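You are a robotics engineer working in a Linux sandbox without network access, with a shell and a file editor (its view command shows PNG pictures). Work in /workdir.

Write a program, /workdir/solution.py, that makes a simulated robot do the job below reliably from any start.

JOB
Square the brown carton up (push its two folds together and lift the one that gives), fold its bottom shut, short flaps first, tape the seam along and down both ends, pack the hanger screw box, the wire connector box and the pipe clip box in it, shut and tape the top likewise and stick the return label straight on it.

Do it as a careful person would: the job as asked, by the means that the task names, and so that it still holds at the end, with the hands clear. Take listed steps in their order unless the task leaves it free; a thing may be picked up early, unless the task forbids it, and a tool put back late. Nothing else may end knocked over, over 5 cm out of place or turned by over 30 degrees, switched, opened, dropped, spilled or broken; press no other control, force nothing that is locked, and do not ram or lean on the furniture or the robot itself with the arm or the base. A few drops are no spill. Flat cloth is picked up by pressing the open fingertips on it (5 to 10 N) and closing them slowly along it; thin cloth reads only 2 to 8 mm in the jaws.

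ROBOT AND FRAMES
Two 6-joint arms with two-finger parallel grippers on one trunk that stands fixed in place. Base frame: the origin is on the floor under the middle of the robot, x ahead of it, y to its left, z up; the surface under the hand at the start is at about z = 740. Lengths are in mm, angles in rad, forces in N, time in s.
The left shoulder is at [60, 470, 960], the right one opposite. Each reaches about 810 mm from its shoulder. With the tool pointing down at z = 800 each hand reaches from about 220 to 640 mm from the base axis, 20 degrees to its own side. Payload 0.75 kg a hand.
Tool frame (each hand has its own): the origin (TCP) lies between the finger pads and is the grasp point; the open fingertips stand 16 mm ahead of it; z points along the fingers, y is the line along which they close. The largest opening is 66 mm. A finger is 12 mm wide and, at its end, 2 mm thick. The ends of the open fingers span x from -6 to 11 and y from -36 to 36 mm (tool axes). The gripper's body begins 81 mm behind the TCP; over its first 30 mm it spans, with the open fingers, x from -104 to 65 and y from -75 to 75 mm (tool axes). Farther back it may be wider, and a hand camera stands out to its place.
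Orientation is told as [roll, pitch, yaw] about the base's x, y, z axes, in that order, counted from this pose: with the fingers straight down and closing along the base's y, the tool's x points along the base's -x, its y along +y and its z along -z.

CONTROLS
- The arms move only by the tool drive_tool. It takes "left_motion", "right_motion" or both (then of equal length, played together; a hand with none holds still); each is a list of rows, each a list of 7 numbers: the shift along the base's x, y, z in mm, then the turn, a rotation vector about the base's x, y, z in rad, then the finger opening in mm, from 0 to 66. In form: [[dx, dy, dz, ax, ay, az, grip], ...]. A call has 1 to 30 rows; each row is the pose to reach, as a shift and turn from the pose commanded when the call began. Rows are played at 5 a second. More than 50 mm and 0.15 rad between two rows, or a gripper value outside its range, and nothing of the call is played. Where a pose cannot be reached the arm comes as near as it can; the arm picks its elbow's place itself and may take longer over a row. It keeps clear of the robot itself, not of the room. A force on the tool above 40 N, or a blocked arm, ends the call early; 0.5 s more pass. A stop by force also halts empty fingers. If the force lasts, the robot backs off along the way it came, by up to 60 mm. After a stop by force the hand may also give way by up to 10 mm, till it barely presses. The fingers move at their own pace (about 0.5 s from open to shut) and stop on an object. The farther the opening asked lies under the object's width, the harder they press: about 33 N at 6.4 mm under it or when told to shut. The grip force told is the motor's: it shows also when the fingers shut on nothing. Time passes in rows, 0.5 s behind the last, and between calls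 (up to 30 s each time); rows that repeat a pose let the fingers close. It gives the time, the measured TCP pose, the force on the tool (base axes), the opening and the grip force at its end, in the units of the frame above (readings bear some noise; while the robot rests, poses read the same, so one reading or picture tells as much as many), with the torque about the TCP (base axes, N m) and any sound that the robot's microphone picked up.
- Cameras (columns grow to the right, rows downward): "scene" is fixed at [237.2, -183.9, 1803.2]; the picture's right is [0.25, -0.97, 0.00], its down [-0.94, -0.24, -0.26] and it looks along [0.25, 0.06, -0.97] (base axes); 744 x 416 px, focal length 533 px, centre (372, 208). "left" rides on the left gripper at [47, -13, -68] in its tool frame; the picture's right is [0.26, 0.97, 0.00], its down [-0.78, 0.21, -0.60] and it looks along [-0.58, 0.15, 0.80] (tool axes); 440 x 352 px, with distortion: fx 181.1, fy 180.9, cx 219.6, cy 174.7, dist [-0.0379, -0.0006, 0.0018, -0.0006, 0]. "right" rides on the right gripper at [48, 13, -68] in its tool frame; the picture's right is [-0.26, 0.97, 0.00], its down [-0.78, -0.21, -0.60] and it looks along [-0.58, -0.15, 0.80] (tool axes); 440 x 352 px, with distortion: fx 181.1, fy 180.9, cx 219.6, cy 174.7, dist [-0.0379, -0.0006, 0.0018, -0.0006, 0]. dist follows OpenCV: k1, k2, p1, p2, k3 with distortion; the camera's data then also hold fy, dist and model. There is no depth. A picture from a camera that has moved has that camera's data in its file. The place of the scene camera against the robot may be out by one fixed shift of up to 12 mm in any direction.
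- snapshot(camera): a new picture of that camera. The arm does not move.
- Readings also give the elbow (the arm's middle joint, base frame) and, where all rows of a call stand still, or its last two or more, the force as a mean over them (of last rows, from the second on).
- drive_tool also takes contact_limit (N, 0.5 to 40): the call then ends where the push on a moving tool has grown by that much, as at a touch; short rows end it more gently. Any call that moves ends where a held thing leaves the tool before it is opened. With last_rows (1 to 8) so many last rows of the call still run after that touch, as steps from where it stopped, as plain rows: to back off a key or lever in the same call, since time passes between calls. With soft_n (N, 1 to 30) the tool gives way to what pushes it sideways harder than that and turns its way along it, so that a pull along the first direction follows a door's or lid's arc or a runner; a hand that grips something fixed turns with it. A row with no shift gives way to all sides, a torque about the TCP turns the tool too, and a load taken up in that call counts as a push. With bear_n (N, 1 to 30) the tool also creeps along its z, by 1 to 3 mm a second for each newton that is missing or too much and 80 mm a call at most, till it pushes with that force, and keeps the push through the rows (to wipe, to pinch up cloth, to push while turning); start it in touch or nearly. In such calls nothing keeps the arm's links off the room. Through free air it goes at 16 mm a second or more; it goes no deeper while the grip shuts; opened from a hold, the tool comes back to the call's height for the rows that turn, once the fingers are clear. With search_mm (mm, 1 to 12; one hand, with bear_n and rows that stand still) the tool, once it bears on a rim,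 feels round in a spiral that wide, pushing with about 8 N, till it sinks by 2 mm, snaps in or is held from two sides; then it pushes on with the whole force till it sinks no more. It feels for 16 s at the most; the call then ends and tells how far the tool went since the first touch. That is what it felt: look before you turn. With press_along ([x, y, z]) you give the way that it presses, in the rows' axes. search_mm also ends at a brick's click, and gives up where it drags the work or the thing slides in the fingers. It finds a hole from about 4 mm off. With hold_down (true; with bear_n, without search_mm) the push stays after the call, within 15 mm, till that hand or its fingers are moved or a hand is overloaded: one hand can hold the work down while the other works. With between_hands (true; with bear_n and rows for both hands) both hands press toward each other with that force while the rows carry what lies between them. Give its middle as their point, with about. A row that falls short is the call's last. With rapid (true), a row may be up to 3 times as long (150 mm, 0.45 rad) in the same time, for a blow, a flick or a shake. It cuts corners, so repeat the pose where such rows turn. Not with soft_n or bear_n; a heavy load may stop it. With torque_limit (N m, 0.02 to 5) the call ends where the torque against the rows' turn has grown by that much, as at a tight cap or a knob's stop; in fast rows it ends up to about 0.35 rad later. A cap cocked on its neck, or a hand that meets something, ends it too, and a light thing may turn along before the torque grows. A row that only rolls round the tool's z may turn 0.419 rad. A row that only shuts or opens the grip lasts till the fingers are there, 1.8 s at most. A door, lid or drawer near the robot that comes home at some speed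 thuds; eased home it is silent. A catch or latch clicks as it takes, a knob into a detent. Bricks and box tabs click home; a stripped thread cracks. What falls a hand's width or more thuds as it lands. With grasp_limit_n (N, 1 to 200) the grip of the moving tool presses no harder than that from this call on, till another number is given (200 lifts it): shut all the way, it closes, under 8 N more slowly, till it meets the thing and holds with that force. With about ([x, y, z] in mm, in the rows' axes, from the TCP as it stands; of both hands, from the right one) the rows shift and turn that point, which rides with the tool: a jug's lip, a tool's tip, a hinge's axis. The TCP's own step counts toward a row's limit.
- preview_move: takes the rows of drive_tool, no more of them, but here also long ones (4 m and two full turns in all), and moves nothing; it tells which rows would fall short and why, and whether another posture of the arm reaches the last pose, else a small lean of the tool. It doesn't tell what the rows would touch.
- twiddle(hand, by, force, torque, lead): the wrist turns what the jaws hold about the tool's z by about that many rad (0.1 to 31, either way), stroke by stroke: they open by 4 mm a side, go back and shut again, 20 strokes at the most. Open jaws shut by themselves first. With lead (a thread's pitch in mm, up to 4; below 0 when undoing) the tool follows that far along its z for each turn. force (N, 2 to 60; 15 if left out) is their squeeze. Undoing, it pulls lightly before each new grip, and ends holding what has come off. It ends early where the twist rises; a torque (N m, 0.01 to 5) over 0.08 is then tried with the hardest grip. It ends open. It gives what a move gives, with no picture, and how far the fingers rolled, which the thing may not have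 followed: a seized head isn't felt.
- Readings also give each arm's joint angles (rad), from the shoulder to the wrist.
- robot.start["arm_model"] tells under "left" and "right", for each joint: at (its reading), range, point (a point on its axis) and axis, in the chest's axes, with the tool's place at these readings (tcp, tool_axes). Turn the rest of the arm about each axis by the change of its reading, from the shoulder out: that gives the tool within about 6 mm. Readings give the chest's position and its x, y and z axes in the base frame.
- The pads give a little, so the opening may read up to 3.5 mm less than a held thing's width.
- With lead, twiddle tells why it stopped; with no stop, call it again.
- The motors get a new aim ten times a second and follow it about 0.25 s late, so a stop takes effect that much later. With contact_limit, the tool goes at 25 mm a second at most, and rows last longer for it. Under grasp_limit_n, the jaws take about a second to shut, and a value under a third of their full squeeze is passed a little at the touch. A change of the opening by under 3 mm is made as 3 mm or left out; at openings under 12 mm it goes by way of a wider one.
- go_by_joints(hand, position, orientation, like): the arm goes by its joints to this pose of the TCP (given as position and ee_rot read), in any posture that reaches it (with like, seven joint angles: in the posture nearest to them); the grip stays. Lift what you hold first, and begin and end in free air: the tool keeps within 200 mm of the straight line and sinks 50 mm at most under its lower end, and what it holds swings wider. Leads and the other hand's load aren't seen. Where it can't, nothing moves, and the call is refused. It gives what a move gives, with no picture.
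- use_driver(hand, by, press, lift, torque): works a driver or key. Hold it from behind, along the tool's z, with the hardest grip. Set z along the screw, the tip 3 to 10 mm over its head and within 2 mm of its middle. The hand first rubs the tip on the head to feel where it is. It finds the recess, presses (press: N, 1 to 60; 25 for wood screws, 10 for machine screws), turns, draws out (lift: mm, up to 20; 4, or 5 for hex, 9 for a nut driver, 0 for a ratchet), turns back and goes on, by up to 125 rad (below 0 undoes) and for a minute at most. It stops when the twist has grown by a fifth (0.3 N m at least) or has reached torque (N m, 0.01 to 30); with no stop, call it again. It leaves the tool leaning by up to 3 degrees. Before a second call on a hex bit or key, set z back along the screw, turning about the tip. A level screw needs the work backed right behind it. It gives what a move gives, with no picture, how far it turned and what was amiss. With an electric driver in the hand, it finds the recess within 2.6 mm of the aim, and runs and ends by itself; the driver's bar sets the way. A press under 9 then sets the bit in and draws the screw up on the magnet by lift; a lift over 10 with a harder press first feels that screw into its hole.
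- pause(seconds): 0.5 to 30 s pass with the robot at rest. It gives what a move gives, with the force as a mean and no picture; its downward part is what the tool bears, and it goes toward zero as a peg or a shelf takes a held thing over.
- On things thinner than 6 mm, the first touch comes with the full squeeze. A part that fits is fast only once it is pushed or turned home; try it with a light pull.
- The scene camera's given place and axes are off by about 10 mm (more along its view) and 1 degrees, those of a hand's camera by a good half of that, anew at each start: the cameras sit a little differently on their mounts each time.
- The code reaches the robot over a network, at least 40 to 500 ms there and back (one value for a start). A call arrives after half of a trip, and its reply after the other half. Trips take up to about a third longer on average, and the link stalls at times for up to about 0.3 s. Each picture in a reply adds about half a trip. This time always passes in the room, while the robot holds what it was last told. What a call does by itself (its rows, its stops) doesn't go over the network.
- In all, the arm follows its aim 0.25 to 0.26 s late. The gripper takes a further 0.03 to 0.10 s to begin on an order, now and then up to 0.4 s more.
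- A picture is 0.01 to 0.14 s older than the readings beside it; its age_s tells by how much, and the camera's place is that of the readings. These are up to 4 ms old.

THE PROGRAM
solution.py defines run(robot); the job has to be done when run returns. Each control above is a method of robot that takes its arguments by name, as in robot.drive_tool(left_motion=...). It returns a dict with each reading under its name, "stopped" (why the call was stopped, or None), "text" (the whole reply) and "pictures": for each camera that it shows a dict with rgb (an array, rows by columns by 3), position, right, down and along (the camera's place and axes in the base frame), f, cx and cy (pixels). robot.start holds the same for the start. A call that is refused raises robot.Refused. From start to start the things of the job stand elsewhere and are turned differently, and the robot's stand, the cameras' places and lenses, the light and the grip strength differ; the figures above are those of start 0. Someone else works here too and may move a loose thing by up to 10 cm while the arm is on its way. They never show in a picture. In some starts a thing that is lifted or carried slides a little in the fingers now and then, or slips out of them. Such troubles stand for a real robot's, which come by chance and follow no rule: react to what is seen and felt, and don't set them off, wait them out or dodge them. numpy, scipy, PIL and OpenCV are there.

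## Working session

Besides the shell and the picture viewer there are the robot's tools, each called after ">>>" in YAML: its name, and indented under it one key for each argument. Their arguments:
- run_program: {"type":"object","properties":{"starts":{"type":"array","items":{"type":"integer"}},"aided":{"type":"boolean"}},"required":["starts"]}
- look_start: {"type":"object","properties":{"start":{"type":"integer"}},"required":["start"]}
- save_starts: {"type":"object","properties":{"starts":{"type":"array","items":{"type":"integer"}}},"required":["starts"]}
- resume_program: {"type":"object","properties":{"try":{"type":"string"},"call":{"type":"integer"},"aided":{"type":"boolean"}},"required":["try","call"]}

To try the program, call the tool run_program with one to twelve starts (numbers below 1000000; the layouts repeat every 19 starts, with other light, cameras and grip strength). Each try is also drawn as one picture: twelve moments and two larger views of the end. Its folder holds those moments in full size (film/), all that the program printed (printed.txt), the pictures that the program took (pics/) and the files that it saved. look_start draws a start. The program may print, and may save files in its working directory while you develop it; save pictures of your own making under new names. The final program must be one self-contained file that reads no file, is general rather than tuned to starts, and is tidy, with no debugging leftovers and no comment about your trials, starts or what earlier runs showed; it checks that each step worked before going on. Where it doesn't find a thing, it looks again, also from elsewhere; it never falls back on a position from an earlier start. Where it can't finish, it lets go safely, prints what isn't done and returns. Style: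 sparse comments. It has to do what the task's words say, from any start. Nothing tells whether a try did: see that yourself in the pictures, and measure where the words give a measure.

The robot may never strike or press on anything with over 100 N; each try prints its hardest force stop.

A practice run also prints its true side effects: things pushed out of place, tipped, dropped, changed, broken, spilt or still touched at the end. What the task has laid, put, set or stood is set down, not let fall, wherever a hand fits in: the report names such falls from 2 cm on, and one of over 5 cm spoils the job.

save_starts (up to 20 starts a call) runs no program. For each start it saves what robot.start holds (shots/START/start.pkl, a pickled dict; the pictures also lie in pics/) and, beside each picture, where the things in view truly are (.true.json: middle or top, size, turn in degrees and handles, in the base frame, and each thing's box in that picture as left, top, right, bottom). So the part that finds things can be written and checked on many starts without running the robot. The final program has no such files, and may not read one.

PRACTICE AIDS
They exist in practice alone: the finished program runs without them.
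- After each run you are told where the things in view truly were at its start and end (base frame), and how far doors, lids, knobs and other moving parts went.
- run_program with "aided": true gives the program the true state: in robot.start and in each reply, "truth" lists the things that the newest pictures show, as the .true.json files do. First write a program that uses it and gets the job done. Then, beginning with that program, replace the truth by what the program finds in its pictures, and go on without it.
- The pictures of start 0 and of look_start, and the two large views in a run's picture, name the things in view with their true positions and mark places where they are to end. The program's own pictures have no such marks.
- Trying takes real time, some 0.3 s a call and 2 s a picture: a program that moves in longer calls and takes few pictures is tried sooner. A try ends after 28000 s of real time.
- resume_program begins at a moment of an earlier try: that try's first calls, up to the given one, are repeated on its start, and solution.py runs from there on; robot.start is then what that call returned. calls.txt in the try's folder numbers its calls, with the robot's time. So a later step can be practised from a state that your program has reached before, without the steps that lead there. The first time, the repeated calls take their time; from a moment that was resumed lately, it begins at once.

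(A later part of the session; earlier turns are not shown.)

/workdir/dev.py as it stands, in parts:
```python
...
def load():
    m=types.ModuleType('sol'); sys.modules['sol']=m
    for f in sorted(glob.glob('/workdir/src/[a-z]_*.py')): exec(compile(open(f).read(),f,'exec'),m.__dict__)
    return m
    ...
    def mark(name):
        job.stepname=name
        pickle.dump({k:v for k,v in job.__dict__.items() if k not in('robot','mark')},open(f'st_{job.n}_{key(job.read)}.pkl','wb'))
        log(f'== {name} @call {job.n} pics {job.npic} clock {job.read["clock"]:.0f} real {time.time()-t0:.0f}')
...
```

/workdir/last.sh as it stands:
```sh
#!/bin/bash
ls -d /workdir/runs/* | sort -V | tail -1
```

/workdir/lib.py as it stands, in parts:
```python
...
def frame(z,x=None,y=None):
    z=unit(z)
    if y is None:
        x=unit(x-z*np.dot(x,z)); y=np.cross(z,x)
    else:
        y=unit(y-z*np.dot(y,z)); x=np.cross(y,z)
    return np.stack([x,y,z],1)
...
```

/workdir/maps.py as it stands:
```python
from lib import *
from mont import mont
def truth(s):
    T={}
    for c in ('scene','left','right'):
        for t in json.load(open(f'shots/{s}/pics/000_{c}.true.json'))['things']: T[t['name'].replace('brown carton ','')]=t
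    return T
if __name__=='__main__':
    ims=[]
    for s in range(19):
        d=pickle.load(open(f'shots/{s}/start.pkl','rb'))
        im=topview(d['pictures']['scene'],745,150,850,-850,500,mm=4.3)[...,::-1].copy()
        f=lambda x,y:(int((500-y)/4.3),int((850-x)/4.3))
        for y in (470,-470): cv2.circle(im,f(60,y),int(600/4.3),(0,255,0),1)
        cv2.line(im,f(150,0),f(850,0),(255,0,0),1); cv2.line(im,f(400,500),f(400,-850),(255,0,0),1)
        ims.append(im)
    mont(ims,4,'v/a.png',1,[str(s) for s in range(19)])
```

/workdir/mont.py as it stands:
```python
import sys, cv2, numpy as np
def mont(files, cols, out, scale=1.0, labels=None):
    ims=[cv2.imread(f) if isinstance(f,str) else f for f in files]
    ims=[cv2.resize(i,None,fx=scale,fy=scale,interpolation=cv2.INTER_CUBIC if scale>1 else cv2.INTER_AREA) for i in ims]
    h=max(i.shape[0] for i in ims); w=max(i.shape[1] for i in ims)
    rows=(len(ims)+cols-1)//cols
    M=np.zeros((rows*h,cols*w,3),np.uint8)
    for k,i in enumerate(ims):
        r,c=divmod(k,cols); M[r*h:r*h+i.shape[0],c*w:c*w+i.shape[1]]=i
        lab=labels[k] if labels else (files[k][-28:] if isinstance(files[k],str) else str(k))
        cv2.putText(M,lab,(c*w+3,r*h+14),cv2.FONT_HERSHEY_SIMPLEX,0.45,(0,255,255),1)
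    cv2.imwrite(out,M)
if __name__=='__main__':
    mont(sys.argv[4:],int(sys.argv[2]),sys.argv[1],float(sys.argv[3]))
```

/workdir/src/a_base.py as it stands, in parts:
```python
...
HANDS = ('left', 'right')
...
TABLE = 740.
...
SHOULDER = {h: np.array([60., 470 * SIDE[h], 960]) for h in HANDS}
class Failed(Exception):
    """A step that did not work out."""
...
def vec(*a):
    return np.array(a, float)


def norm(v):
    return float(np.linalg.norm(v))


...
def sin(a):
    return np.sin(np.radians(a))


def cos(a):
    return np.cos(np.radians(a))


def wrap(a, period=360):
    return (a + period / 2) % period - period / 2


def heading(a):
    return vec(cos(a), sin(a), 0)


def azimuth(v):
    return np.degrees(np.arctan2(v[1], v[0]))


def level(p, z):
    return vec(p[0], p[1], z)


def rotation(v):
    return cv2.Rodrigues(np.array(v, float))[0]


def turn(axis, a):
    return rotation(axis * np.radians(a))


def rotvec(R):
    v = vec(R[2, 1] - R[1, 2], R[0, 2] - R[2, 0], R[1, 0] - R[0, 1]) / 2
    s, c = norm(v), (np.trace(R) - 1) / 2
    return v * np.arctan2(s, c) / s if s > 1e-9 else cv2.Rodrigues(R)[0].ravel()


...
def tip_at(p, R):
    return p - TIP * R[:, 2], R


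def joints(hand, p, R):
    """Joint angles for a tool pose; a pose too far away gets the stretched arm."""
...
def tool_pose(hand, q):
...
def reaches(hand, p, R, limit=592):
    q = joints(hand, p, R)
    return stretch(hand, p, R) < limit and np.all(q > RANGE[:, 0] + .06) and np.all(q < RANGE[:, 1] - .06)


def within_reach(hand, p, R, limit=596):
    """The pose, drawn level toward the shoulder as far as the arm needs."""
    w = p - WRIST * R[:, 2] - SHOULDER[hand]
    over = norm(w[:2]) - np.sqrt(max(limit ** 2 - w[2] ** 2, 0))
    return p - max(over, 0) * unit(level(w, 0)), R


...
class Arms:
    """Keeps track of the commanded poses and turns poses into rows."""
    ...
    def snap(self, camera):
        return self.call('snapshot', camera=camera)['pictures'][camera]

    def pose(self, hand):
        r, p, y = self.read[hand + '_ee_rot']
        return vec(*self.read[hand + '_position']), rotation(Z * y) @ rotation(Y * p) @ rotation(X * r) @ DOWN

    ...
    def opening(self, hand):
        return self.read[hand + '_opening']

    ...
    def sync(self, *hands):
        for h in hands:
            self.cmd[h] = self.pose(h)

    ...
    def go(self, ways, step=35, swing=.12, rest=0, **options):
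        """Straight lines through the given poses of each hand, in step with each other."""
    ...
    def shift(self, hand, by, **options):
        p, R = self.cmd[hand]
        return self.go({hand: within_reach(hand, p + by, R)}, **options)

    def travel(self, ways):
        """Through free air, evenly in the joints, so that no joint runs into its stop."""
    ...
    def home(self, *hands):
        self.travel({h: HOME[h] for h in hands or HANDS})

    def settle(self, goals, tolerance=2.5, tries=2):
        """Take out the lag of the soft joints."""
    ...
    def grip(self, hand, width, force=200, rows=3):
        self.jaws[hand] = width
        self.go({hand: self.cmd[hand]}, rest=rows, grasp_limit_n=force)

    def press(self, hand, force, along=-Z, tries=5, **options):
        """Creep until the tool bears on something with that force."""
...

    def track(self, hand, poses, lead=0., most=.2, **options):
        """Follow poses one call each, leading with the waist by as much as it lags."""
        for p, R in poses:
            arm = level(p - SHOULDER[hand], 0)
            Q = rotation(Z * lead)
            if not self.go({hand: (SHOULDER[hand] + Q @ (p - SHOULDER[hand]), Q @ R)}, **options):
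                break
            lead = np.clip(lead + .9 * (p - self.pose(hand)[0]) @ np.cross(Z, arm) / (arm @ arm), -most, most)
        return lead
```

View /workdir/v/a.png

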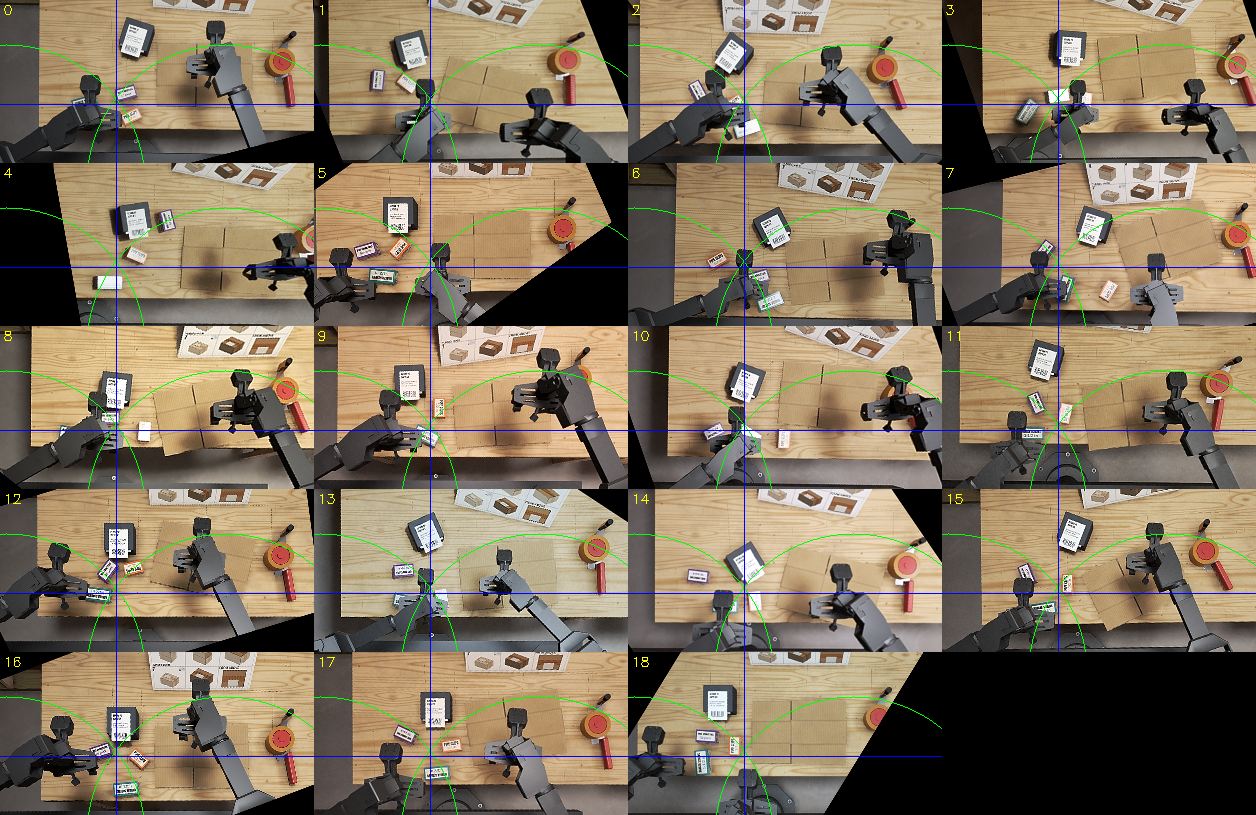

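```bash
cd /workdir; ls src; python3 - <<'EOF'
import dev, numpy as np, pickle
S=dev.load()
from maps import truth
d=pickle.load(open('shots/5/start.pkl','rb'))
class R: start=d
a=S.Arms(R)
for h in S.HANDS:
    print(S.joints(h,*a.pose(h)).round(2).tolist(), d[h+'_joint angles'])
    print(S.tool_pose(h,S.joints(h,*a.pose(h)))[0],a.pose(h)[0])
for s in range(19):
    T=truth(s); t=T.get('inside')
    print(s,t and (t['top'],t['yaw']),[ (k[0],T[k]['centre'][:2],T[k]['yaw']) for k in ('hanger screw box','wire connector box','pipe clip box') if k in T], T.get('label feeder',{}).get('centre'))
EOF
grep -h '^#\|in=' runs/023_start5/log.txt runs/024_start5/log.txt | cut -c1-140 | head -70
```

```text
a_base.py
[-0.9, 0.25, 1.45, -0.0, 1.46, -0.9] [0.899, 0.25, 0.0, 1.445, 0.002, 1.464, 0.894]
[325.2 136.3 999.3] [325.2 136.3 999.3]
[0.9, 0.24, 1.41, 0.0, 1.51, 0.9] [0.899, 0.246, 0.0, 1.405, 0.002, 1.508, 0.895]
[ 325.2 -135.8 1013.1] [ 325.2 -135.8 1013.1]
0 ([468.0, -283.0, 828.0], -90.0) [('h', [381.0, 138.0], -74.0), ('w', [427.0, -35.0], -73.0), ('p', [330.0, -58.0], -64.0)] [655.0, -78.0, 777.0]
1 ([413.0, -145.0, 828.0], -105.0) [('h', [340.0, 88.0], 122.0), ('w', [513.0, 234.0], -6.0), ('p', [499.0, 110.0], -128.0)] [640.0, 95.0, 777.0]
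2 ([402.0, -208.0, 828.0], -95.0) [('h', [294.0, -19.0], 108.0), ('w', [452.0, 189.0], 29.0), ('p', [400.0, 37.0], -53.0)] [603.0, 35.0, 777.0]
3 ([516.0, -328.0, 828.0], -84.0) [('h', [370.0, 111.0], -33.0), ('w', [438.0, -18.0], 97.0), ('p', [412.0, -131.0], -9.0)] [641.0, -63.0, 777.0]
4 ([408.0, -372.0, 828.0], -93.0) [('h', [348.0, 64.0], 90.0), ('w', [610.0, -177.0], 15.0), ('p', [464.0, -52.0], -113.0)] None
5 ([475.0, -165.0, 828.0], -90.0) [('h', [398.0, 162.0], 84.0), ('w', [503.0, 227.0], -74.0), ('p', [512.0, 92.0], 139.0)] [646.0, 80.0, 777.0]
6 ([336.0, -309.0, 828.0], -82.0) [('h', [245.0, -114.0], 113.0), ('w', [346.0, -65.0], -73.0), ('p', [414.0, 110.0], -59.0)] [548.0, -118.0, 777.0]
7 ([448.0, -401.0, 828.0], -72.0) [('h', [321.0, -33.0], 163.0), ('w', [477.0, 54.0], 143.0), ('p', [315.0, -216.0], 151.0)] [583.0, -156.0, 777.0]
8 ([405.0, -318.0, 828.0], -79.0) [('h', [378.0, 168.0], -101.0), ('w', [445.0, 16.0], -90.0), ('p', [391.0, -130.0], -4.0)] [557.0, -11.0, 777.0]
9 ([416.0, -232.0, 828.0], -86.0) [('h', [366.0, 9.0], 63.0), ('w', [389.0, 156.0], 180.0), ('p', [484.0, -45.0], -179.0)] [585.0, 76.0, 777.0]
10 ([511.0, -248.0, 828.0], -95.0) [('h', [381.0, 8.0], 58.0), ('w', [390.0, 151.0], 118.0), ('p', [364.0, -146.0], -3.0)] [600.0, 18.0, 777.0]
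11 ([407.0, -211.0, 828.0], -83.0) [('h', [375.0, 135.0], -91.0), ('w', [500.0, 114.0], -157.0), ('p', [458.0, -4.0], 168.0)] [677.0, 73.0, 777.0]
12 ([493.0, -273.0, 828.0], -103.0) [('h', [371.0, 75.0], 82.0), ('w', [473.0, 34.0], -37.0), ('p', [483.0, -72.0], 103.0)] [596.0, -20.0, 777.0]
13 ([406.0, -242.0, 828.0], -85.0) [('h', [342.0, 116.0], 77.0), ('w', [474.0, 124.0], 95.0), ('p', [354.0, -37.0], 9.0)] [628.0, 29.0, 777.0]
14 ([406.0, -251.0, 828.0], -104.0) [('h', [351.0, 96.0], -93.0), ('w', [475.0, 209.0], 83.0), ('p', [372.0, -27.0], -175.0)] [531.0, 11.0, 777.0]
15 ([377.0, -272.0, 828.0], -66.0) [('h', [344.0, 67.0], -82.0), ('w', [493.0, 138.0], 22.0), ('p', [452.0, -35.0], -3.0)] [665.0, -71.0, 777.0]
16 ([375.0, -265.0, 828.0], -90.0) [('h', [275.0, -30.0], 95.0), ('w', [435.0, 76.0], -72.0), ('p', [405.0, -83.0], -132.0)] [546.0, -20.0, 777.0]
17 ([467.0, -273.0, 828.0], -81.0) [('h', [329.0, -19.0], 96.0), ('w', [490.0, 113.0], 65.0), ('p', [444.0, -80.0], -81.0)] [596.0, -20.0, 777.0]
18 ([475.0, -165.0, 828.0], -90.0) [('h', [390.0, 158.0], 5.0), ('w', [500.0, 140.0], -94.0), ('p', [460.0, 22.0], -2.0)] [646.0, 80.0, 777.0]
#64  L p [414  92 765] e [-0.77  0.    0.03] lag [15 10 13] F [ 8 -6 -9] g 0.0 9
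    in=[363.0, -93.0, 828.0]/-91 W=[95.7] B(lrfb)= 0 0 0 0 T= 0 0 0 0 bw [406.0, -196.0, 913.0]
#65  L p [417 150 830] e [-0.78 -0.01  0.03] lag [12 11  9] F [ 8 -5 -7] g 0.0 9
    in=[363.0, -93.0, 828.0]/-91 W=[95.9] B(lrfb)= 0 0 0 0 T= 0 0 0 0 bw [406.0, -196.0, 913.0]
#66  R p [ 418 -167  919] e [ 0.03 -0.38  1.57] lag [ -7 -11   0] F [-5 -4  5] g 66.0 0
    in=[359.0, -92.0, 829.0]/-92 W=[109.4] B(lrfb)= 0 0 0 0 T= 0 0 0 0 bw [401.0, -157.0, 904.0]
#67  R p [ 426 -123  894] e [ 0.05 -0.36  1.56] lag [-3 -9  7] F [-9 -7  1] g 66.0 0
   120 in=[360.0, -90.0, 828.0]/-92 W=[126.5] B(lrfb)= 0 0 0 0 T= 0 0 1 0 bw [404.0, -110.0, 880.0]
#69  R p [ 427 -137  913] e [ 0.06 -0.36  1.55] lag [ -4 -15  17] F [ 9  6 -4] g 66.0 0
   up in=[360.0, -90.0, 828.0]/-92 W=[114.2] B(lrfb)= - 0 0 0 T= - 0 - 0 bw [409.0, -129.0, 899.0]
#70  R p [ 424 -158  949] e [ 0.07 -0.35  1.55] lag [ -2 -14  21] F [ 0  1 -7] g 66.0 0
   up in=[360.0, -90.0, 828.0]/-92 W=[64.8] B(lrfb)= - 0 0 0 T= - 0 - 0 bw [414.0, -270.0, 897.0]
#71  R p [ 427 -157  989] e [ 0.07 -0.35  1.56] lag [ -4 -14  21] F [ 0  0 -7] g 66.0 0
   rest in=[360.0, -90.0, 828.0]/-92 W=[62.6] B(lrfb)= - 0 0 0 T= - 0 - 0 bw [415.0, -275.0, 894.0]
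#64  L p [418 230 870] e [-0.78 -0.01  0.03] lag [11 11  8] F [ 9 -4 -5] g 0.0 9
#65  R p [ 418 -167  919] e [ 0.03 -0.38  1.57] lag [ -7 -12   0] F [-6 -6  5] g 66.0 0
    in=[365.0, -93.0, 831.0]/-92 W=[109.6] B(lrfb)= 0 0 0 0 T= 0 0 0 0 bw [401.0, -156.0, 904.0]
#66  R p [434 -85 881] e [ 0.02 -0.38  1.55] lag [-12  -7  -7] F [ -9 -12  13] g 65.6 0
   135 in=[365.0, -93.0, 831.0]/-92 W=[135.0] B(lrfb)= 0 0 0 0 T= 0 0 2 0 bw [415.0, -78.0, 865.0]
#67  R p [444 -56 880] e [-0.02 -0.43  1.56] lag [0 0 0] F [8 7 2] g 66.0 0
   150 in=[365.0, -93.0, 831.0]/-92 W=[135.0] B(lrfb)= 0 0 0 0 T= 0 1 1 0 bw [427.0, -47.0, 864.0]
#69  R p [ 423 -162  922] e [ 0.01 -0.35  1.57] lag [-1 -1  5] F [12  8 -2] g 66.0 0
   105 in=[377.0, -41.0, 828.0]/-91 W=[92.9] B(lrfb)= 0 0 0 0 T= 0 1 - 0 bw [420.0, -153.0, 913.0]
#70  R p [ 421 -164  977] e [ 0.02 -0.34  1.56] lag [2 0 9] F [ 1  1 -8] g 66.0 0
   rest in=[377.0, -41.0, 828.0]/-91 W=[85.0] B(lrfb)= 0 0 0 0 T= 0 1 - 0 bw [419.0, -176.0, 913.0]
```

```bash
cd /workdir; python3 - <<'EOF'
s=open('src/a_base.py').read()
i=s.index('    def track(')
s=s[:i]+'''    def track(self, ways, lead=None, most=.18, **options):
        """Follow poses one call each, leading with the waist by as much as it lags."""
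        lead = lead or dict.fromkeys(ways, 0.)
        for poses in zip(*ways.values()):
            goals = dict(zip(ways, poses))
            swung = {h: within_reach(h, SHOULDER[h] + rotation(Z * lead[h]) @ (p - SHOULDER[h]),
                                     rotation(Z * lead[h]) @ R, 602) for h, (p, R) in goals.items()}
            if not self.go(swung, **options):
                break
            for h, (p, R) in goals.items():
                arm = level(p - SHOULDER[h], 0)
                lead[h] = np.clip(lead[h] + .9 * (p - self.pose(h)[0]) @ np.cross(Z, arm) / (arm @ arm), -most, most)
        return lead
'''
open('src/a_base.py','w').write(s)
EOF
cat > src/b_world.py <<'EOF'
# ---------------------------------------------------------------- the things

LENGTH, WIDTH, WALL, FLAP, CARD = 240., 170., 94., 85., 4.
ON_FLAPS, ON_BOTTOM = TABLE + 135, TABLE + 55
BOXES = {'hanger screw box': (105, 55, 40), 'wire connector box': (85, 52, 40), 'pipe clip box': (80, 50, 36)}
FEEDER, LABEL, GUN = (120, 118, 75), (114, 76), (330, 125, 65)
FAR_LIMIT, ROBOT_FRONT = 690., 200.
# Balls (x, y, z, radius) that wrap the open hand, in its tool frame.
HAND_BALLS = np.array([(0, s * y, z, r) for s in (1, -1) for y, z, r in ((36, 12, 5), (42, -12, 12), (48, -50, 22), (55, -97, 22))]
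                      + [(45, 0, -85, 22), (-80, 0, -102, 26), (0, 0, -140, 35), (0, 0, -200, 40)], float)


class Thing:
    """Something on the table: e points along it, f across it."""

    def __init__(self, c, az, size=None):
        self.c, self.az, self.size = vec(*c), az, size
        self.e, self.f = heading(az), heading(az - 90)

    def at(self, e=0., f=0., z=0.):
        return self.c + e * self.e + f * self.f + z * Z

    def local(self, p):
        return (p - self.c) @ np.stack([self.e, self.f, Z], 1)

    def outline(self):
        return np.array([self.at(i * self.size[0] / 2, j * self.size[1] / 2) for i in np.linspace(-1, 1, 9)
                         for j in np.linspace(-1, 1, 5)])

    def distance(self, p):
        d = self.local(p)
        over = np.stack([abs(d[..., 0]) - self.size[0] / 2, abs(d[..., 1]) - self.size[1] / 2,
                         p[..., 2] - TABLE - self.size[2]], -1)
        return np.linalg.norm(np.maximum(over, 0), axis=-1)


def hand_gap(p, R, things):
    balls = p + HAND_BALLS[:, :3] @ R.T
    return min([(t.distance(balls) - HAND_BALLS[:, 3]).min() for t in things], default=99)


def flap_point(k, flap, radius, angle, along=0., off=5.):
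    """On the outer face of an upper flap of the standing carton; angle 90 is shut."""
    out, half, hinge, side = {'left': (k.e, LENGTH / 2 + 1, 47, k.f), 'right': (-k.e, LENGTH / 2 + 1, 47, k.f),
                              'front': (-k.f, WIDTH / 2 + 1, 51.5, k.e), 'back': (k.f, WIDTH / 2 + 1, 51.5, k.e)}[flap]
    return (k.c + half * out + hinge * Z + along * side + radius * (cos(angle) * Z - sin(angle) * out)
            + off * (cos(angle) * out + sin(angle) * Z))


# What each stage needs round the carton: rectangles (e0, e1, f0, f1) that must be free above a height,
# places (e, f, z) that each wrist must reach, and the least distance of its middle from the table's edge.
STAGES = {
    'square': dict(free=[(-290, 160, -138, 138, 0), (0, 195, -138, 138, 50), (0, 290, -35, 35, 0),
                         (170, 260, -110, 110, 50), (-430, 0, -60, 60, 0)],
                   left=[(295, 0, 895), (370, 0, 830)], right=[(-70, 0, 1060), (-190, 0, 1110), (-450, 0, 900)],
                   margin=62, wish=None),
    'bottom': dict(free=[(-135, 135, -105, 105, 0), (-290, 290, -30, 30, 0)],
                   left=[(135, -15, 1085), (190, -160, 1170), (170, 0, 1120)],
                   right=[(135, -141, 1350), (-215, 60, 1145), (-370, 0, 880)],
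                   margin=108, wish=(385, -125, 110)),
    'top': dict(free=[(-135, 135, -100, 100, 0), (-290, 290, -30, 30, 0)],
                left=[(135, -15, 1005), (45, 0, 975), (90, 0, 1160)],
                right=[(135, -141, 1270), (-215, 110, 1060), (-370, 0, 860)],
                margin=85, wish=(385, -50, 105)),
}


def zone_gaps(centres, az, zones, points):
    """Least distance of points (x, y, top) from the zones, for each carton place."""
    d = points[None, :, :2] - centres[:, None, :2]
    e, f = d @ heading(az)[:2], d @ heading(az - 90)[:2]
    gaps = [np.where(points[:, 2] > TABLE + z, np.maximum(np.maximum(e0 - e, e - e1), np.maximum(f0 - f, f - f1)), 99).min(1)
            for e0, e1, f0, f1, z in zones]
    return np.min(gaps, 0)


def outlines(things):
    return np.array([level(p, TABLE + t.size[2]) for t in things for p in t.outline()])


def plan_place(stage, things, edge, now):
    """The carton's best place for a stage of the job."""
    need = STAGES[stage]
    wish = need['wish'] or (*now.c[:2], now.az)
    centres = np.array([(x, y, 0.) for x in np.arange(330, 560, 10) for y in np.arange(-380, 120, 10)])
    best = None
    for az in range(85, 121, 5) if need['wish'] else [now.az]:
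        cost = .004 * np.sum((centres[:, :2] - wish[:2]) ** 2, 1) + .3 * (az - wish[2]) ** 2
        cost += 3 * np.maximum(0, 25 - zone_gaps(centres, az, need['free'], outlines(things))) ** 2
        for h in HANDS:
            for e, f, z in need[h]:
                wrist = centres + e * heading(az) + f * heading(az - 90) + z * Z
                cost += np.maximum(0, np.linalg.norm(wrist - SHOULDER[h], axis=1) - 565) ** 2
        skew = 120 * abs(cos(az))
        cost += .6 * np.maximum(0, edge + need['margin'] + skew - centres[:, 0]) ** 2
        cost += np.maximum(0, ROBOT_FRONT + 150 + skew / 2 - centres[:, 0]) ** 2
        cost += np.maximum(0, centres[:, 0] + 150 + skew - FAR_LIMIT) ** 2
        i = cost.argmin()
        if best is None or cost[i] < best[0]:
            best = cost[i], Thing(centres[i], az)
    return best[1]
EOF
cat > tplan.py <<'EOF'
import dev, numpy as np
S=dev.load()
from maps import truth
EDGE=[298,280,234,282,270,300,188,220,330,290,280,342,304,302,276,274,214,284,318]
LEFT=[336,438,452,328,242,496,302,248,370,404,330,428,344,388,388,338,326,340,464]
def things(T):
    l=T['return label']; a=l['yaw']+90
    fe=S.Thing(S.vec(*l['centre'])+14*S.heading(a),a,(145,118,75))
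    g=T['red tape gun']; gun=S.Thing(g['centre'],g['yaw'],S.GUN)
    return fe,gun
if __name__=='__main__':
  for s in range(19):
    T=truth(s)
    if 'red tape gun' not in T: print(s,'nogun'); T['red tape gun']=dict(centre=[500,-650,770],yaw=10)
    th=things(T); t=T['inside']; now=S.Thing(S.vec(*t['top'])+45*S.heading(t['yaw']+90),t['yaw']+180)
    out=f"{s:2d} edge {EDGE[s]} now {now.c[:2].round()} {now.az:.0f} |"
    for st in S.STAGES:
        k=S.plan_place(st,th,EDGE[s],now); n=S.STAGES[st]
        gap=S.zone_gaps(k.c[None],k.az,n['free'],S.outlines(th))[0]
        re=[max(S.norm(k.at(*w)-S.SHOULDER[h]) for w in n[h]) for h in S.HANDS]
        out+=f" {k.c[0]:.0f},{k.c[1]:.0f},{k.az:.0f} gap {gap:.0f} re {re[0]:.0f} {re[1]:.0f} ov {k.c[0]-EDGE[s]-89-120*abs(S.cos(k.az)):.0f} |"
    print(out)
EOF
python3 tplan.py; python3 -c "
from maps import truth
for s in (0,1,2,3): print(truth(s).get('red tape gun'))"
```

```text
0 nogun
 0 edge 298 now [ 513. -283.] 90 | 390,-140,90 gap 26 re 461 432 ov 3 | 420,-130,115 gap 27 re 578 587 ov -18 | 380,-70,110 gap 52 re 584 588 ov -48 |
1 nogun
 1 edge 280 now [ 456. -157.] 75 | 360,-140,75 gap 25 re 502 398 ov -40 | 420,-130,115 gap 96 re 578 587 ov 0 | 380,-70,110 gap 111 re 584 588 ov -30 |
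2 nogun
 2 edge 234 now [ 447. -212.] 85 | 340,30,85 gap 21 re 346 520 ov 7 | 400,-130,120 gap 65 re 569 569 ov 17 | 370,-70,115 gap 63 re 578 571 ov -4 |
3 nogun
 3 edge 282 now [ 561. -323.] 96 | 390,-140,96 gap 26 re 440 438 ov 6 | 420,-140,115 gap 25 re 586 581 ov -2 | 380,-70,110 gap 46 re 584 588 ov -32 |
4 nogun
 4 edge 270 now [ 453. -374.] 87 | 350,-140,87 gap 24 re 444 400 ov -15 | 410,-140,115 gap 28 re 581 578 ov 0 | 370,-70,110 gap 48 re 579 585 ov -30 |
5 nogun
 5 edge 300 now [ 520. -165.] 90 | 400,-140,90 gap 24 re 468 440 ov 11 | 430,-130,115 gap 78 re 583 590 ov -10 | 390,-60,110 gap 89 re 581 598 ov -40 |
 6 edge 188 now [ 381. -303.] 98 | 330,-200,98 gap -9 re 447 381 ov 36 | 340,-170,105 gap 15 re 577 565 ov 32 | 330,-90,100 gap 12 re 579 588 ov 32 |
7 nogun
 7 edge 220 now [ 491. -387.] 108 | 330,-170,108 gap 4 re 407 433 ov -16 | 350,-160,105 gap 18 re 572 574 ov 10 | 340,-80,110 gap 15 re 573 571 ov -10 |
 8 edge 330 now [ 449. -309.] 101 | 350,-250,101 gap 11 re 494 440 ov -92 | 370,-170,100 gap 9 re 591 584 ov -70 | 350,-90,100 gap 20 re 588 592 ov -90 |
9 nogun
 9 edge 290 now [ 461. -229.] 94 | 350,-140,94 gap 25 re 420 406 ov -37 | 420,-130,115 gap 31 re 578 587 ov -10 | 380,-70,110 gap 44 re 584 588 ov -40 |
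10 edge 280 now [ 556. -252.] 85 | 350,70,85 gap 19 re 349 558 ov -29 | 420,-140,115 gap 24 re 586 581 ov 0 | 380,-70,110 gap 35 re 584 588 ov -30 |
11 edge 342 now [ 452. -206.] 97 | 430,-80,97 gap 25 re 427 506 ov -16 | 440,-130,110 gap 84 re 589 607 ov -32 | 400,-60,110 gap 103 re 586 601 ov -72 |
12 edge 304 now [ 537. -283.] 77 | 360,80,77 gap 19 re 406 568 ov -60 | 400,-150,110 gap 24 re 585 581 ov -34 | 380,-70,110 gap 20 re 584 588 ov -54 |
13 nogun
13 edge 302 now [ 451. -238.] 95 | 380,-140,95 gap 25 re 437 429 ov -21 | 430,-130,115 gap 57 re 583 590 ov -12 | 390,-60,110 gap 67 re 581 598 ov -42 |
14 nogun
14 edge 276 now [ 450. -262.] 76 | 330,-290,76 gap -6 re 588 309 ov -64 | 360,-160,105 gap 15 re 576 576 ov -36 | 340,-90,105 gap 14 re 582 577 ov -56 |
15 edge 274 now [ 418. -254.] 114 | 390,-130,114 gap 28 re 397 521 ov -22 | 410,-140,115 gap 54 re 581 578 ov -4 | 370,-70,110 gap 74 re 579 585 ov -34 |
16 nogun
16 edge 214 now [ 420. -265.] 90 | 330,-180,90 gap -6 re 451 362 ov 27 | 360,-160,110 gap 18 re 576 564 ov 16 | 340,-90,105 gap 20 re 582 577 ov 6 |
17 nogun
17 edge 284 now [ 511. -266.] 99 | 360,-150,99 gap 23 re 420 412 ov -32 | 400,-150,110 gap 24 re 585 581 ov -14 | 380,-70,110 gap 20 re 584 588 ov -34 |
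18 nogun
18 edge 318 now [ 520. -165.] 90 | 400,-140,90 gap 24 re 468 440 ov -7 | 430,-130,115 gap 78 re 583 590 ov -28 | 390,-60,110 gap 89 re 581 598 ov -58 |
None
None
None
None
```

```bash
cd /workdir; cat > src/d_steps.py <<'EOF'
# ---------------------------------------------------------------- the job

class Job(Eyes):
    def obstacles(self, *but):
        return [self.feeder, self.gun] + [box for name, box in self.boxes.items() if name not in but]

    # ---- boxes

    def box_grasp(self, hand, box, others, tilts=(0, 10, -10, 20, -20, 30, -30, 38, -38), leans=(0, 6, -6, 12, -12)):
        """The most upright reachable grasp across a box that keeps clear of the other things."""
        p = level(box.c, TABLE + box.size[2] - 6)
        best = None
        for half, tilt, lean in itertools.product((0, 180), tilts, leans):
            R = aim(box.az + half, tilt) @ turn(X, lean)
            if reaches(hand, p, R) and reaches(hand, p + 70 * Z, R):
                cost = abs(tilt) + 3 * abs(lean) + 4 * abs(joints(hand, p, R)[5]) + 8 * max(0, 4 - hand_gap(p, R, others))
                if best is None or cost < best[0]:
                    best = cost, (p, R)
        return best and best[1]

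    def pick_box(self, hand, name, **limits):
        """Lift a box; gives its pose in the tool's frame."""
        self.jaws[hand] = 66
        for _ in range(4):
            grasp = self.box_grasp(hand, self.boxes[name], self.obstacles(name), **limits)
            if grasp is None:
                return None
            p, R = grasp
            self.travel({hand: [within_reach(hand, p + 150 * Z, R), (p + 55 * Z, R)]})
            self.settle({hand: (p + 55 * Z, R)}, tries=1)
            box = self.boxes[name] = self.see_box(hand, name)
            grasp = self.box_grasp(hand, box, self.obstacles(name), **limits)
            if grasp is None or norm(grasp[0] - p) > 25 or norm(rotvec(grasp[1] @ R.T)) > .5:
                continue
            p, R = grasp
            self.go({hand: (p + 28 * Z + self.cmd[hand][0] - self.pose(hand)[0], R)}, step=20)
            self.settle({hand: (p + 28 * Z, R)}, 1.5)
            self.shift(hand, -28 * Z, step=10)
            self.settle({hand: (p, R)}, 4, 1)
            self.grip(hand, 0, 15, 5)
            q, Q = self.pose(hand)
            self.shift(hand, 70 * Z, step=20)
            if self.opening(hand) > box.size[1] - 9:
                return Q.T @ (level(q, TABLE) - q), Q.T @ box.e
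            self.grip(hand, 66)
        raise Failed(f'the {name} could not be picked up')

    def put_box(self, hand, name, place):
        size = BOXES[name]
        R = self.cmd[hand][1]
        turns = [turn(Z, wrap(place.az - self.boxes[name].az + half)) @ R for half in (0, 180)]
        p = level(place.c, TABLE + size[2] - 6)
        R = min(turns, key=lambda R: 9 * (not reaches(hand, p + 70 * Z, R)) + abs(joints(hand, p, R)[5]))
        self.travel({hand: [within_reach(hand, level(self.cmd[hand][0], TABLE + 170), self.cmd[hand][1]), (p + 135 * Z, R)]})
        self.go({hand: (p + 20 * Z, R)}, step=25)
        self.settle({hand: (p + 14 * Z, R)}, 4, 1)
        self.shift(hand, (p[2] - 2 - self.pose(hand)[0][2]) * Z, step=7)
        self.grip(hand, 66)
        self.shift(hand, 110 * Z)
        self.boxes[name] = Thing(level(place.c, TABLE), place.az, size)

    def free_spot(self, name, cost):
        """The cheapest place for a box with room for the fingers round it."""
        best = None
        for x, y, az in itertools.product(np.arange(max(self.edge, 230) + 50, 640, 15),
                                          np.arange(-150, self.left_edge - 45, 15), (0, 90)):
            box = Thing((x, y, TABLE), az, BOXES[name])
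            rim = box.outline()
            if rim[:, 0].min() < self.edge + 15 or rim[:, 1].max() > self.left_edge - 15:
                continue
            score = cost(box)
            if best is None or score < best[0]:
                score += 4 * max(0, 38 - min(t.distance(rim).min() for t in self.obstacles(name))) ** 2
                if best is None or score < best[0]:
                    best = score, box
        return best[1]

    def work_gap(self, box):
        points = outlines([box])
        return min(zone_gaps(k.c[None], k.az, STAGES[stage]['free'], points)[0] for stage, k in self.places.items())

    def clear_table(self):
        """Stand the boxes to the left of where the carton will be worked on."""
        self.places = {stage: plan_place(stage, [self.feeder, self.gun], self.edge, self.carton) for stage in STAGES}

        def parking(box):
            return max(0, 40 - self.work_gap(box)) ** 2 + .3 * norm(box.c[:2] - (420, 330)) + .3 * box.az

        def handover(box):
            return max(norm(box.c[:2] - SHOULDER[h][:2]) for h in HANDS) + .2 * (90 - box.az)

        for name in sorted(BOXES, key=lambda name: -self.boxes[name].c[1]):
            box = self.boxes[name]
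            if self.work_gap(box) > 30 and self.box_grasp('left', box, self.obstacles(name), **PACKING_GRASP):
                continue
            if not self.pick_box('left', name):
                self.home('left')
                if not self.pick_box('right', name):
                    raise Failed(f'the {name} is out of reach')
                self.put_box('right', name, self.free_spot(name, handover))
                self.home('right')
                if not self.pick_box('left', name):
                    raise Failed(f'the {name} is out of reach')
            self.put_box('left', name, self.free_spot(name, parking))
        self.home('left')

    # ---- squaring

    def drag_flat(self):
        """Slide the flat carton to where both hands reach its folds."""
        for _ in range(4):
            k, _ = self.see_lying()
            goal = plan_place('square', self.obstacles(), self.edge, k)
            way = level(goal.c - k.c, 0)
            if norm(way) < 22:
                return
            self.jaws['right'] = 66
            spot = level(k.at(-85, -20), TABLE + 12)
            R = aim(azimuth(spot + way / 2 - SHOULDER['right']), 15)
            self.travel({'right': [tip_at(spot + 130 * Z, R), tip_at(spot + 15 * Z, R)]})
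            self.press('right', 5)
            p = self.pose('right')[0]
            bend = X * way[0] if way[0] < 0 else Y * way[1]
            self.go({'right': [(p + bend, R), (p + way, R)]}, step=20, bear_n=7, press_along=[0, 0, -1])
            self.shift('right', level(p + way - self.pose('right')[0], 0), step=15, bear_n=5, press_along=[0, 0, -1])
            self.shift('right', 120 * Z)
            self.sync('right')
            self.home('right')

    def square(self):
        """Push the folds together and lift the right one."""
        k = self.carton
        self.jaws.update(left=0, right=66)
        stop = tip_at(level(k.at(LENGTH / 2 + 22), TABLE), aim(k.az + 180, 45, -90))
        fold = tip_at(level(k.at(-LENGTH / 2 - WIDTH - 22), TABLE), aim(k.az, 42))
        goals = {'left': stop, 'right': fold}
        self.travel({h: [(p + 150 * Z, R), (p + 30 * Z, R)] for h, (p, R) in goals.items()})
        self.settle({h: (p + 15 * Z, R) for h, (p, R) in goals.items()}, 4)
        self.press('left', 6)
        self.press('right', 4)
        self.press('right', 10, k.e, tries=7)
        for _ in range(3):
            self.shift('right', 20 * Z, step=10, bear_n=10, press_along=list(k.e))
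        tip = self.tip('right')
        start = np.degrees(np.arcsin(np.clip((tip[2] - TABLE - 4) / (WIDTH + 6), 0, 1)))
        self.hinge = level(tip + (WIDTH + 6) * cos(start) * k.e, TABLE + 4)
        self.swing_wall(np.arange(start + 15, 88, 15), 6)
        self.go({'left': (self.cmd['left'][0] + 90 * k.e + 120 * Z, self.cmd['left'][1])})
        self.sync('left')
        self.swing_wall([100, 112, 123, 133, 120, 107, 96], 6)
        self.swing_wall([86], 2)
        self.shift('right', 90 * Z, step=12)
        self.sync('right')
        self.home()

    def swing_wall(self, angles, force):
        k = self.carton
        for a in angles:
            spoke = -cos(a) * k.e + sin(a) * Z
            radius = (self.tip('right') - self.hinge)
            radius = norm(vec(radius @ k.e, radius[2]))
            R = aim(k.az, np.interp(a, (20, 90), (42, 20)))
            self.go({'right': tip_at(self.hinge + np.clip(radius, 155, 180) * spoke, R)}, step=15, bear_n=force,
                    press_along=list(-spoke))

    # ---- carrying

    def carry(self, hold, goal, roll, tilts=(0, 0), rolls=(0, 180)):
        """Take the carton by its end walls at hold and set that point down at goal, rolled about its length."""
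        top = max(hold.c[2], goal.c[2]) + (15 if not roll else 110 if abs(roll) < 100 else 140)
        middle = (hold.c + goal.c) / 2 - 15 * X
        stations = [(hold.c, hold.az, 0), (level(hold.c, top), hold.az, 0)]
        stations += [(level(middle, top), (hold.az + goal.az) / 2, t) for t in np.linspace(0, 1, 2 + int(abs(roll) // 15))]
        stations += [(level(goal.c, top), goal.az, 1), (goal.c + 12 * Z, goal.az, 1)]

        def grasp(h, base, c, az, t, gap=0):
            R = turn(heading(az), roll * t) @ aim(az + 90 + 90 * SIDE[h], 90, base)
            tilt = np.interp(t, (0, .3, .7, 1), (tilts[0], 0, 0, tilts[1]))
            R = turn(R[:, 1], tilt * np.sign(-np.cross(R[:, 1], R[:, 2])[2])) @ R
            return tip_at(c + SIDE[h] * (LENGTH / 2 + CARD + gap) * heading(az), R)

        def strain(h, base):
            q = np.array([joints(h, *grasp(h, base, *s)) for s in stations])
            return abs(q[:, [3, 5]]).max() + abs(np.diff(q, axis=0)).max()

        base = {h: min(rolls, key=lambda b: strain(h, b)) for h in HANDS}
        self.jaws.update(left=66, right=66)
        first = {h: grasp(h, base[h], *stations[0], 22) for h in HANDS}
        self.travel({h: [grasp(h, base[h], hold.c + 150 * Z, hold.az, 0, 60), grasp(h, base[h], hold.c + 25 * Z, hold.az, 0, 35)]
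                     for h in HANDS})
        self.go(first, step=15)
        self.settle(first, 4)
        self.go({h: grasp(h, base[h], *stations[0], 4) for h in HANDS}, step=6)
        for _ in range(4):
            before = (self.tip('left') - self.tip('right')) @ hold.e
            self.go({h: self.cmd[h] for h in HANDS}, rest=7, bear_n=7, between_hands=True)
            if before - (self.tip('left') - self.tip('right')) @ hold.e < 2:
                break
        span = (self.tip('left') - self.tip('right')) @ hold.e
        log('span', span)
        for h in HANDS:
            self.cmd[h] = grasp(h, base[h], *stations[0])[0], self.cmd[h][1]
        self.go({h: [grasp(h, base[h], *s) for s in stations[1:]] for h in HANDS}, step=18, swing=.09, bear_n=7, between_hands=True)
        drop = np.mean([self.tip(h)[2] for h in HANDS]) - goal.c[2] + 4
        self.go({h: (self.cmd[h][0] - drop * Z, self.cmd[h][1]) for h in HANDS}, step=5, rest=2, bear_n=5, between_hands=True)
        for h in HANDS[::-1]:
            self.shift(h, SIDE[h] * 60 * goal.e, step=10)
            self.sync(h)
        self.go({h: (self.cmd[h][0] + SIDE[h] * 20 * goal.e + 160 * Z, self.cmd[h][1]) for h in HANDS})
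        self.home()

    def stand_up(self):
        k, angle = self.see_lying()
        hold = Thing(k.at(-WIDTH / 2 * cos(angle), 0, WIDTH / 2), k.az)
        goal = plan_place('bottom', self.obstacles(), self.edge, k)
        self.carry(hold, Thing(level(goal.c, ON_FLAPS), goal.az), 90, rolls=(90, -90))

    def turn_over(self):
        k, _ = self.see_standing(ON_FLAPS)
        goal = plan_place('top', self.obstacles(), self.edge, k)
        self.carry(Thing(k.at(z=-20), k.az), Thing(level(goal.c, ON_BOTTOM + 20), goal.az), -180, (15, 15))

    # ---- flaps

    def fold_short(self, height):
        """Fold both short flaps: the left one so far that it stays, the right one held down."""
        k, angles = self.see_standing(height)
        self.jaws.update(left=0, right=0)
        RL, RR = aim(k.az + 180, 28), aim(k.az, 58)

        def left(a, R=RL):
            return tip_at(flap_point(k, 'left', 52, a, -8), R)

        def right(a):
            return tip_at(flap_point(k, 'right', 52, a, 30), RR)

        first = {'left': left(angles['left'] - 22), 'right': right(angles['right'] - 22)}
        self.travel({h: (p + SIDE[h] * 50 * k.e + 30 * Z, R) for h, (p, R) in first.items()})
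        self.go(first)
        self.settle(first, 4)
        arc = np.arange(10, 101, 15)
        lead = self.track({'left': [left(a) for a in arc], 'right': [right(a) for a in arc]}, step=8)
        self.press('right', 9, hold_down=True)
        self.report('short')
        deep = [left(a, aim(k.az + 180, np.interp(a, (105, 160), (28, 8)))) for a in (115, 130, 145, 158, 166)]
        self.track({'left': deep}, {'left': lead['left']}, step=8)
        self.report('deep')
        self.go({'left': [left(140, aim(k.az + 180, 15)), left(100), (left(100)[0] + 110 * Z + 20 * k.e, RL)]}, step=15)
        self.report('rest')
        self.carton = k

    def fold_long(self, hand, flap, start):
        k = self.carton
        R, along = (aim(k.az + 195, 35), 70) if hand == 'left' else (aim(k.az - 22, 42), -75)
        self.jaws[hand] = 0

        def at(a, off=5):
            return tip_at(flap_point(k, flap, 64, a, along, off), R)

        p = at(start, 32)[0]
        self.go({hand: [(level(self.cmd[hand][0], k.c[2] + 185), self.cmd[hand][1]), within_reach(hand, level(p, k.c[2] + 185), R), (p, R)]})
        self.settle({hand: (p, R)}, 4, 1)
        self.track({hand: [at(a) for a in np.linspace(start + 5, 88, 7)]}, step=8)
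        self.press(hand, 9, hold_down=True)

    def shut(self, height):
        self.fold_short(height)
        self.fold_long('left', 'front', 0)
        self.report('front')
        k = self.carton
        self.shift('right', 50 * Z - 40 * k.e, step=15)
        self.sync('right')
        self.fold_long('right', 'back', 0)
        self.report('back')
        self.jaws['left'] = 66
        p, R = tip_at(k.at(62, 0, 62), aim(k.az + 180, 30))
        self.shift('left', 12 * Z, step=6)
        self.track({'left': [(p, R)] * 3}, step=8)
        self.press('left', 10, hold_down=True)
        self.shift('right', 100 * Z - 60 * k.e, step=15)
        self.sync('right')
        self.home('right')
        self.report('straddled')


PACKING_GRASP = dict(tilts=(12,), leans=(0,))
EOF
cat > src/c_eyes.py <<'EOF'
class Eyes(Arms):
    pass
EOF
cat > aided.py <<'EOF'
EDGES={(630,-71):(298,336),(615,89):(280,438),(582,50):(234,452),(615,-61):(282,328),(587,-34):(270,242),(620,80):(300,464),(526,-130):(188,302),(558,-148):(220,248),(531,-9):(330,370),(559,75):(290,404),(576,27):(280,330),(652,81):(342,428),(570,-20):(294,340),(605,19):(302,388),(509,-2):(276,388),(641,-62):(274,338),(520,-20):(214,326)}
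class Aided(Job):
    def tbox(s,n): t=s.truth[n]; return Thing(level(t['centre'],TABLE),t['yaw'],BOXES[n])
    def survey(s):
        s.home(); s.snap('scene'); s.snap('right'); T=s.truth
        l=T['return label']; a=l['yaw']+90
        s.label=Thing(l['centre'],a); s.feeder=Thing(level(l['centre'],TABLE)+14*heading(a),a,(145,118,75))
        g=T['red tape gun']; s.gun=Thing(level(g['centre'],TABLE),g['yaw'],GUN)
        s.edge,s.left_edge=EDGES[min(EDGES,key=lambda k:norm(vec(*k)-l['centre'][:2]))]
        s.boxes={n:s.tbox(n) for n in BOXES}; s.tlying()
    def see_box(s,h,n): s.snap(h); return s.tbox(n)
    def tlying(s):
        T=s.truth; t=T['inside']; s.carton=Thing(level(t['top'],TABLE+4)+45*heading(t['yaw']+90),t['yaw']+180)
        w=[T[k]['now'] if k!='back wall' else 180-T[k]['now'] for k in ('left wall','right wall','back wall') if k in s.seen]
        log('  lying',I(s.carton.c),s.carton.az,w); return s.carton,(w or [0])[0]
    def see_lying(s): s.snap('scene'); return s.tlying()
    def tstand(s,height):
        T=s.truth; t=T['inside']; k=Thing(level(t['top'],height),wrap(t['yaw']-90,180)+90)
        up='bottom' if height>850 else 'top'; ang={}
        for n in ('left','right','front','back'):
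            m=f'{n} {up} flap'
            if m in s.seen:
                d=k.local(vec(*T[m]['pivot'])); ang[('left' if d[0]>0 else 'right') if n in('left','right') else ('back' if d[1]>0 else 'front')]=T[m]['now']
        return k,ang
    def see_standing(s,height):
        s.snap('scene'); s.height=height; k,ang=s.tstand(height); log('  standing',I(k.c),k.az,ang,s.truth['inside']['top'][2])
        s.carton=k; return k,{**dict.fromkeys(('left','right','front','back'),0),**ang}
    def report(s,tag,cam='scene'):
        s.snap(cam); k,ang=s.tstand(s.height); log('  ',tag,I(k.c),k.az,ang,s.truth['inside']['top'][2],s.truth['left wall']['now']); return k
def steps(job,*names):
    for n in names:
        n=n if isinstance(n,tuple) else (n,)
        job.mark(n[0]); getattr(job,n[0])(*n[1:])
EOF
cat > cfg.py <<'EOF'
exec(open('/workdir/aided.py').read())
def main(job):
    steps(job,'survey','clear_table','drag_flat','square','stand_up',('shut',ON_FLAPS))
EOF
cat > lg.sh <<'EOF'
#!/bin/bash
# lg.sh [from-pattern] [q]: compact log of the last run; q hides plain moves
f=$(./last.sh)/log.txt
if [ -n "$2" ]; then sed -n "/${1:-.}/,\$p" $f | grep -v '^#' --line-buffered | cut -c1-220; sed -n "/${1:-.}/,\$p" $f | grep '^#.*\(!!\|{\)' | cut -c1-200 | head -20; else sed -n "/${1:-.}/,\$p" $f | cut -c1-220; fi
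EOF
```

```text
(no output)
```

>>> run_program:
  starts: [5]
  aided: true

```text
start 5: the program ran to its end; ended at 158 s after 89 calls; force stops 0; side effects: none; picture: runs/043_start5/film.png
truly, at the start (base frame, mm): hanger screw box middle [398.0, 162.0, 760.0], turned 84.0 degrees; brown carton inside top [475.0, -165.0, 828.0], turned -90.0 degrees; wire connector box middle [503.0, 227.0, 760.0], turned -74.0 degrees; pipe clip box middle [512.0, 92.0, 758.0], turned 139.0 degrees; return label middle [620.0, 80.0, 815.0], turned -90.0 degrees; brown carton left bottom flap middle [430.0, -130.0, 749.0], turned to 0.0 degrees (shut 90.0, open 0.0); brown carton front bottom flap middle [426.0, -165.0, 742.0], turned to 0.0 degrees (shut 90.0, open 0.0); brown carton left wall middle [520.0, -130.0, 749.0], turned to 2.0 degrees (shut 90.0, open 0.0); brown carton back bottom flap middle [426.0, -335.0, 752.0], turned to 0.0 degrees (shut 90.0, open 0.0); brown carton back wall middle [520.0, -335.0, 752.0], turned to 178.0 degrees (shut 90.0, open 0.0); brown carton left top flap middle [610.0, -130.0, 749.0], turned to 0.0 degrees (shut 90.0, open 0.0); brown carton front top flap middle [614.0, -165.0, 742.0], turned to 0.0 degrees (shut 90.0, open 0.0); label feeder middle [646.0, 80.0, 777.0], turned -90.0 degrees; brown carton back top flap middle [614.0, -335.0, 752.0], turned to 0.0 degrees (shut 90.0, open 0.0)
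truly, at the end (base frame, mm): brown carton middle [378.0, -76.0, 742.0], turned -96.0 degrees; hanger screw box middle [407.0, 331.0, 760.0], turned 180.0 degrees; brown carton inside top [334.0, -72.0, 828.0], turned -96.0 degrees; wire connector box middle [503.0, 227.0, 760.0], turned -74.0 degrees; pipe clip box middle [543.0, 345.0, 758.0], turned 179.0 degrees; return label middle [620.0, 80.0, 815.0], turned -90.0 degrees; brown carton back wall middle [361.0, -245.0, 752.0], turned to 178.0 degrees (shut 90.0, open 0.0); brown carton left wall middle [382.0, -41.0, 749.0], turned to 2.0 degrees (shut 90.0, open 0.0); brown carton back top flap middle [455.0, -255.0, 752.0], turned to 0.0 degrees (shut 90.0, open 0.0); brown carton front top flap middle [472.0, -86.0, 742.0], turned to 0.0 degrees (shut 90.0, open 0.0); brown carton left top flap middle [471.0, -50.0, 749.0], turned to 0.0 degrees (shut 90.0, open 0.0); brown carton back bottom flap middle [268.0, -236.0, 752.0], turned to 0.0 degrees (shut 90.0, open 0.0); brown carton front bottom flap middle [285.0, -67.0, 742.0], turned to 0.0 degrees (shut 90.0, open 0.0); brown carton left bottom flap middle [292.0, -33.0, 749.0], turned to 0.0 degrees (shut 90.0, open 0.0); label feeder middle [646.0, 80.0, 777.0], turned -90.0 degrees
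truly, parts that move: brown carton left bottom flap turns from 90 (shut) to 0 (open) degrees: 0 at the start, 0 to 0 on the way, 0 at the end; brown carton front bottom flap turns from 90 (shut) to 0 (open) degrees: 0 at the start, 0 to 0 on the way, 0 at the end; brown carton left wall turns from 90 (shut) to 0 (open) degrees: 2 at the start, 2 to 2 on the way, 2 at the end; brown carton back bottom flap turns from 90 (shut) to 0 (open) degrees: 0 at the start, 0 to 0 on the way, 0 at the end; brown carton back wall turns from 90 (shut) to 0 (open) degrees: 178 at the start, 178 to 178 on the way, 178 at the end; brown carton left top flap turns from 90 (shut) to 0 (open) degrees: 0 at the start, 0 to 0 on the way, 0 at the end; brown carton front top flap turns from 90 (shut) to 0 (open) degrees: 0 at the start, 0 to 0 on the way, 0 at the end; brown carton back top flap turns from 90 (shut) to 0 (open) degrees: 0 at the start, 0 to 0 on the way, 0 at the end
```

```bash
cd /workdir; ./lg.sh . q
```

```text
== survey @call 0 pics 0 clock 0 real 0
  lying (520,-165,744) 90.0 [2.0]
== clear_table @call 3 pics 2 clock 3 real 3
== drag_flat @call 33 pics 4 clock 52 real 52
  lying (520,-165,744) 90.0 [2.0]
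  lying (412,-95,744) 86.0 [2.0]
  lying (376,-87,744) 85.0 [2.0]
== square @call 50 pics 7 clock 84 real 83
== stand_up @call 78 pics 7 clock 133 real 123
  lying (379,-77,744) 84.0 [2.0]
span 60.2
   ~~~~~~~^^^^^^^^^^^^^^^^^^^^^^^^^^^^^^^^^^^^^^^^^^^^^^^^^^^^^^^^^^^^^^^^^^^^^^^^^^^^^^^^^^^^^^^^^^^^^^^^^^^^^^^^^^^^^^^^^^^^^
  File "/workdir/src/a_base.py", line 200, in go
    return self.play({h: path + path[-1:] * rest for h, path in paths.items()}, **options)
           ~~~~~~~~~^^^^^^^^^^^^^^^^^^^^^^^^^^^^^^^^^^^^^^^^^^^^^^^^^^^^^^^^^^^^^^^^^^^^^^
  File "/workdir/src/a_base.py", line 179, in play
    reply = self.call('drive_tool', **rows, **options)
  File "/workdir/dev.py", line 23, in call
    r=super().call(control,**a); s.n+=1
  File "/workdir/src/a_base.py", line 143, in call
    reply = getattr(self.robot, control)(**args)
           ~~~~~~~~~~~~^^
Refused: row 1 steps farther than a row can; nothing moved

== end @call 88 pics 8 clock 157 real 140
```

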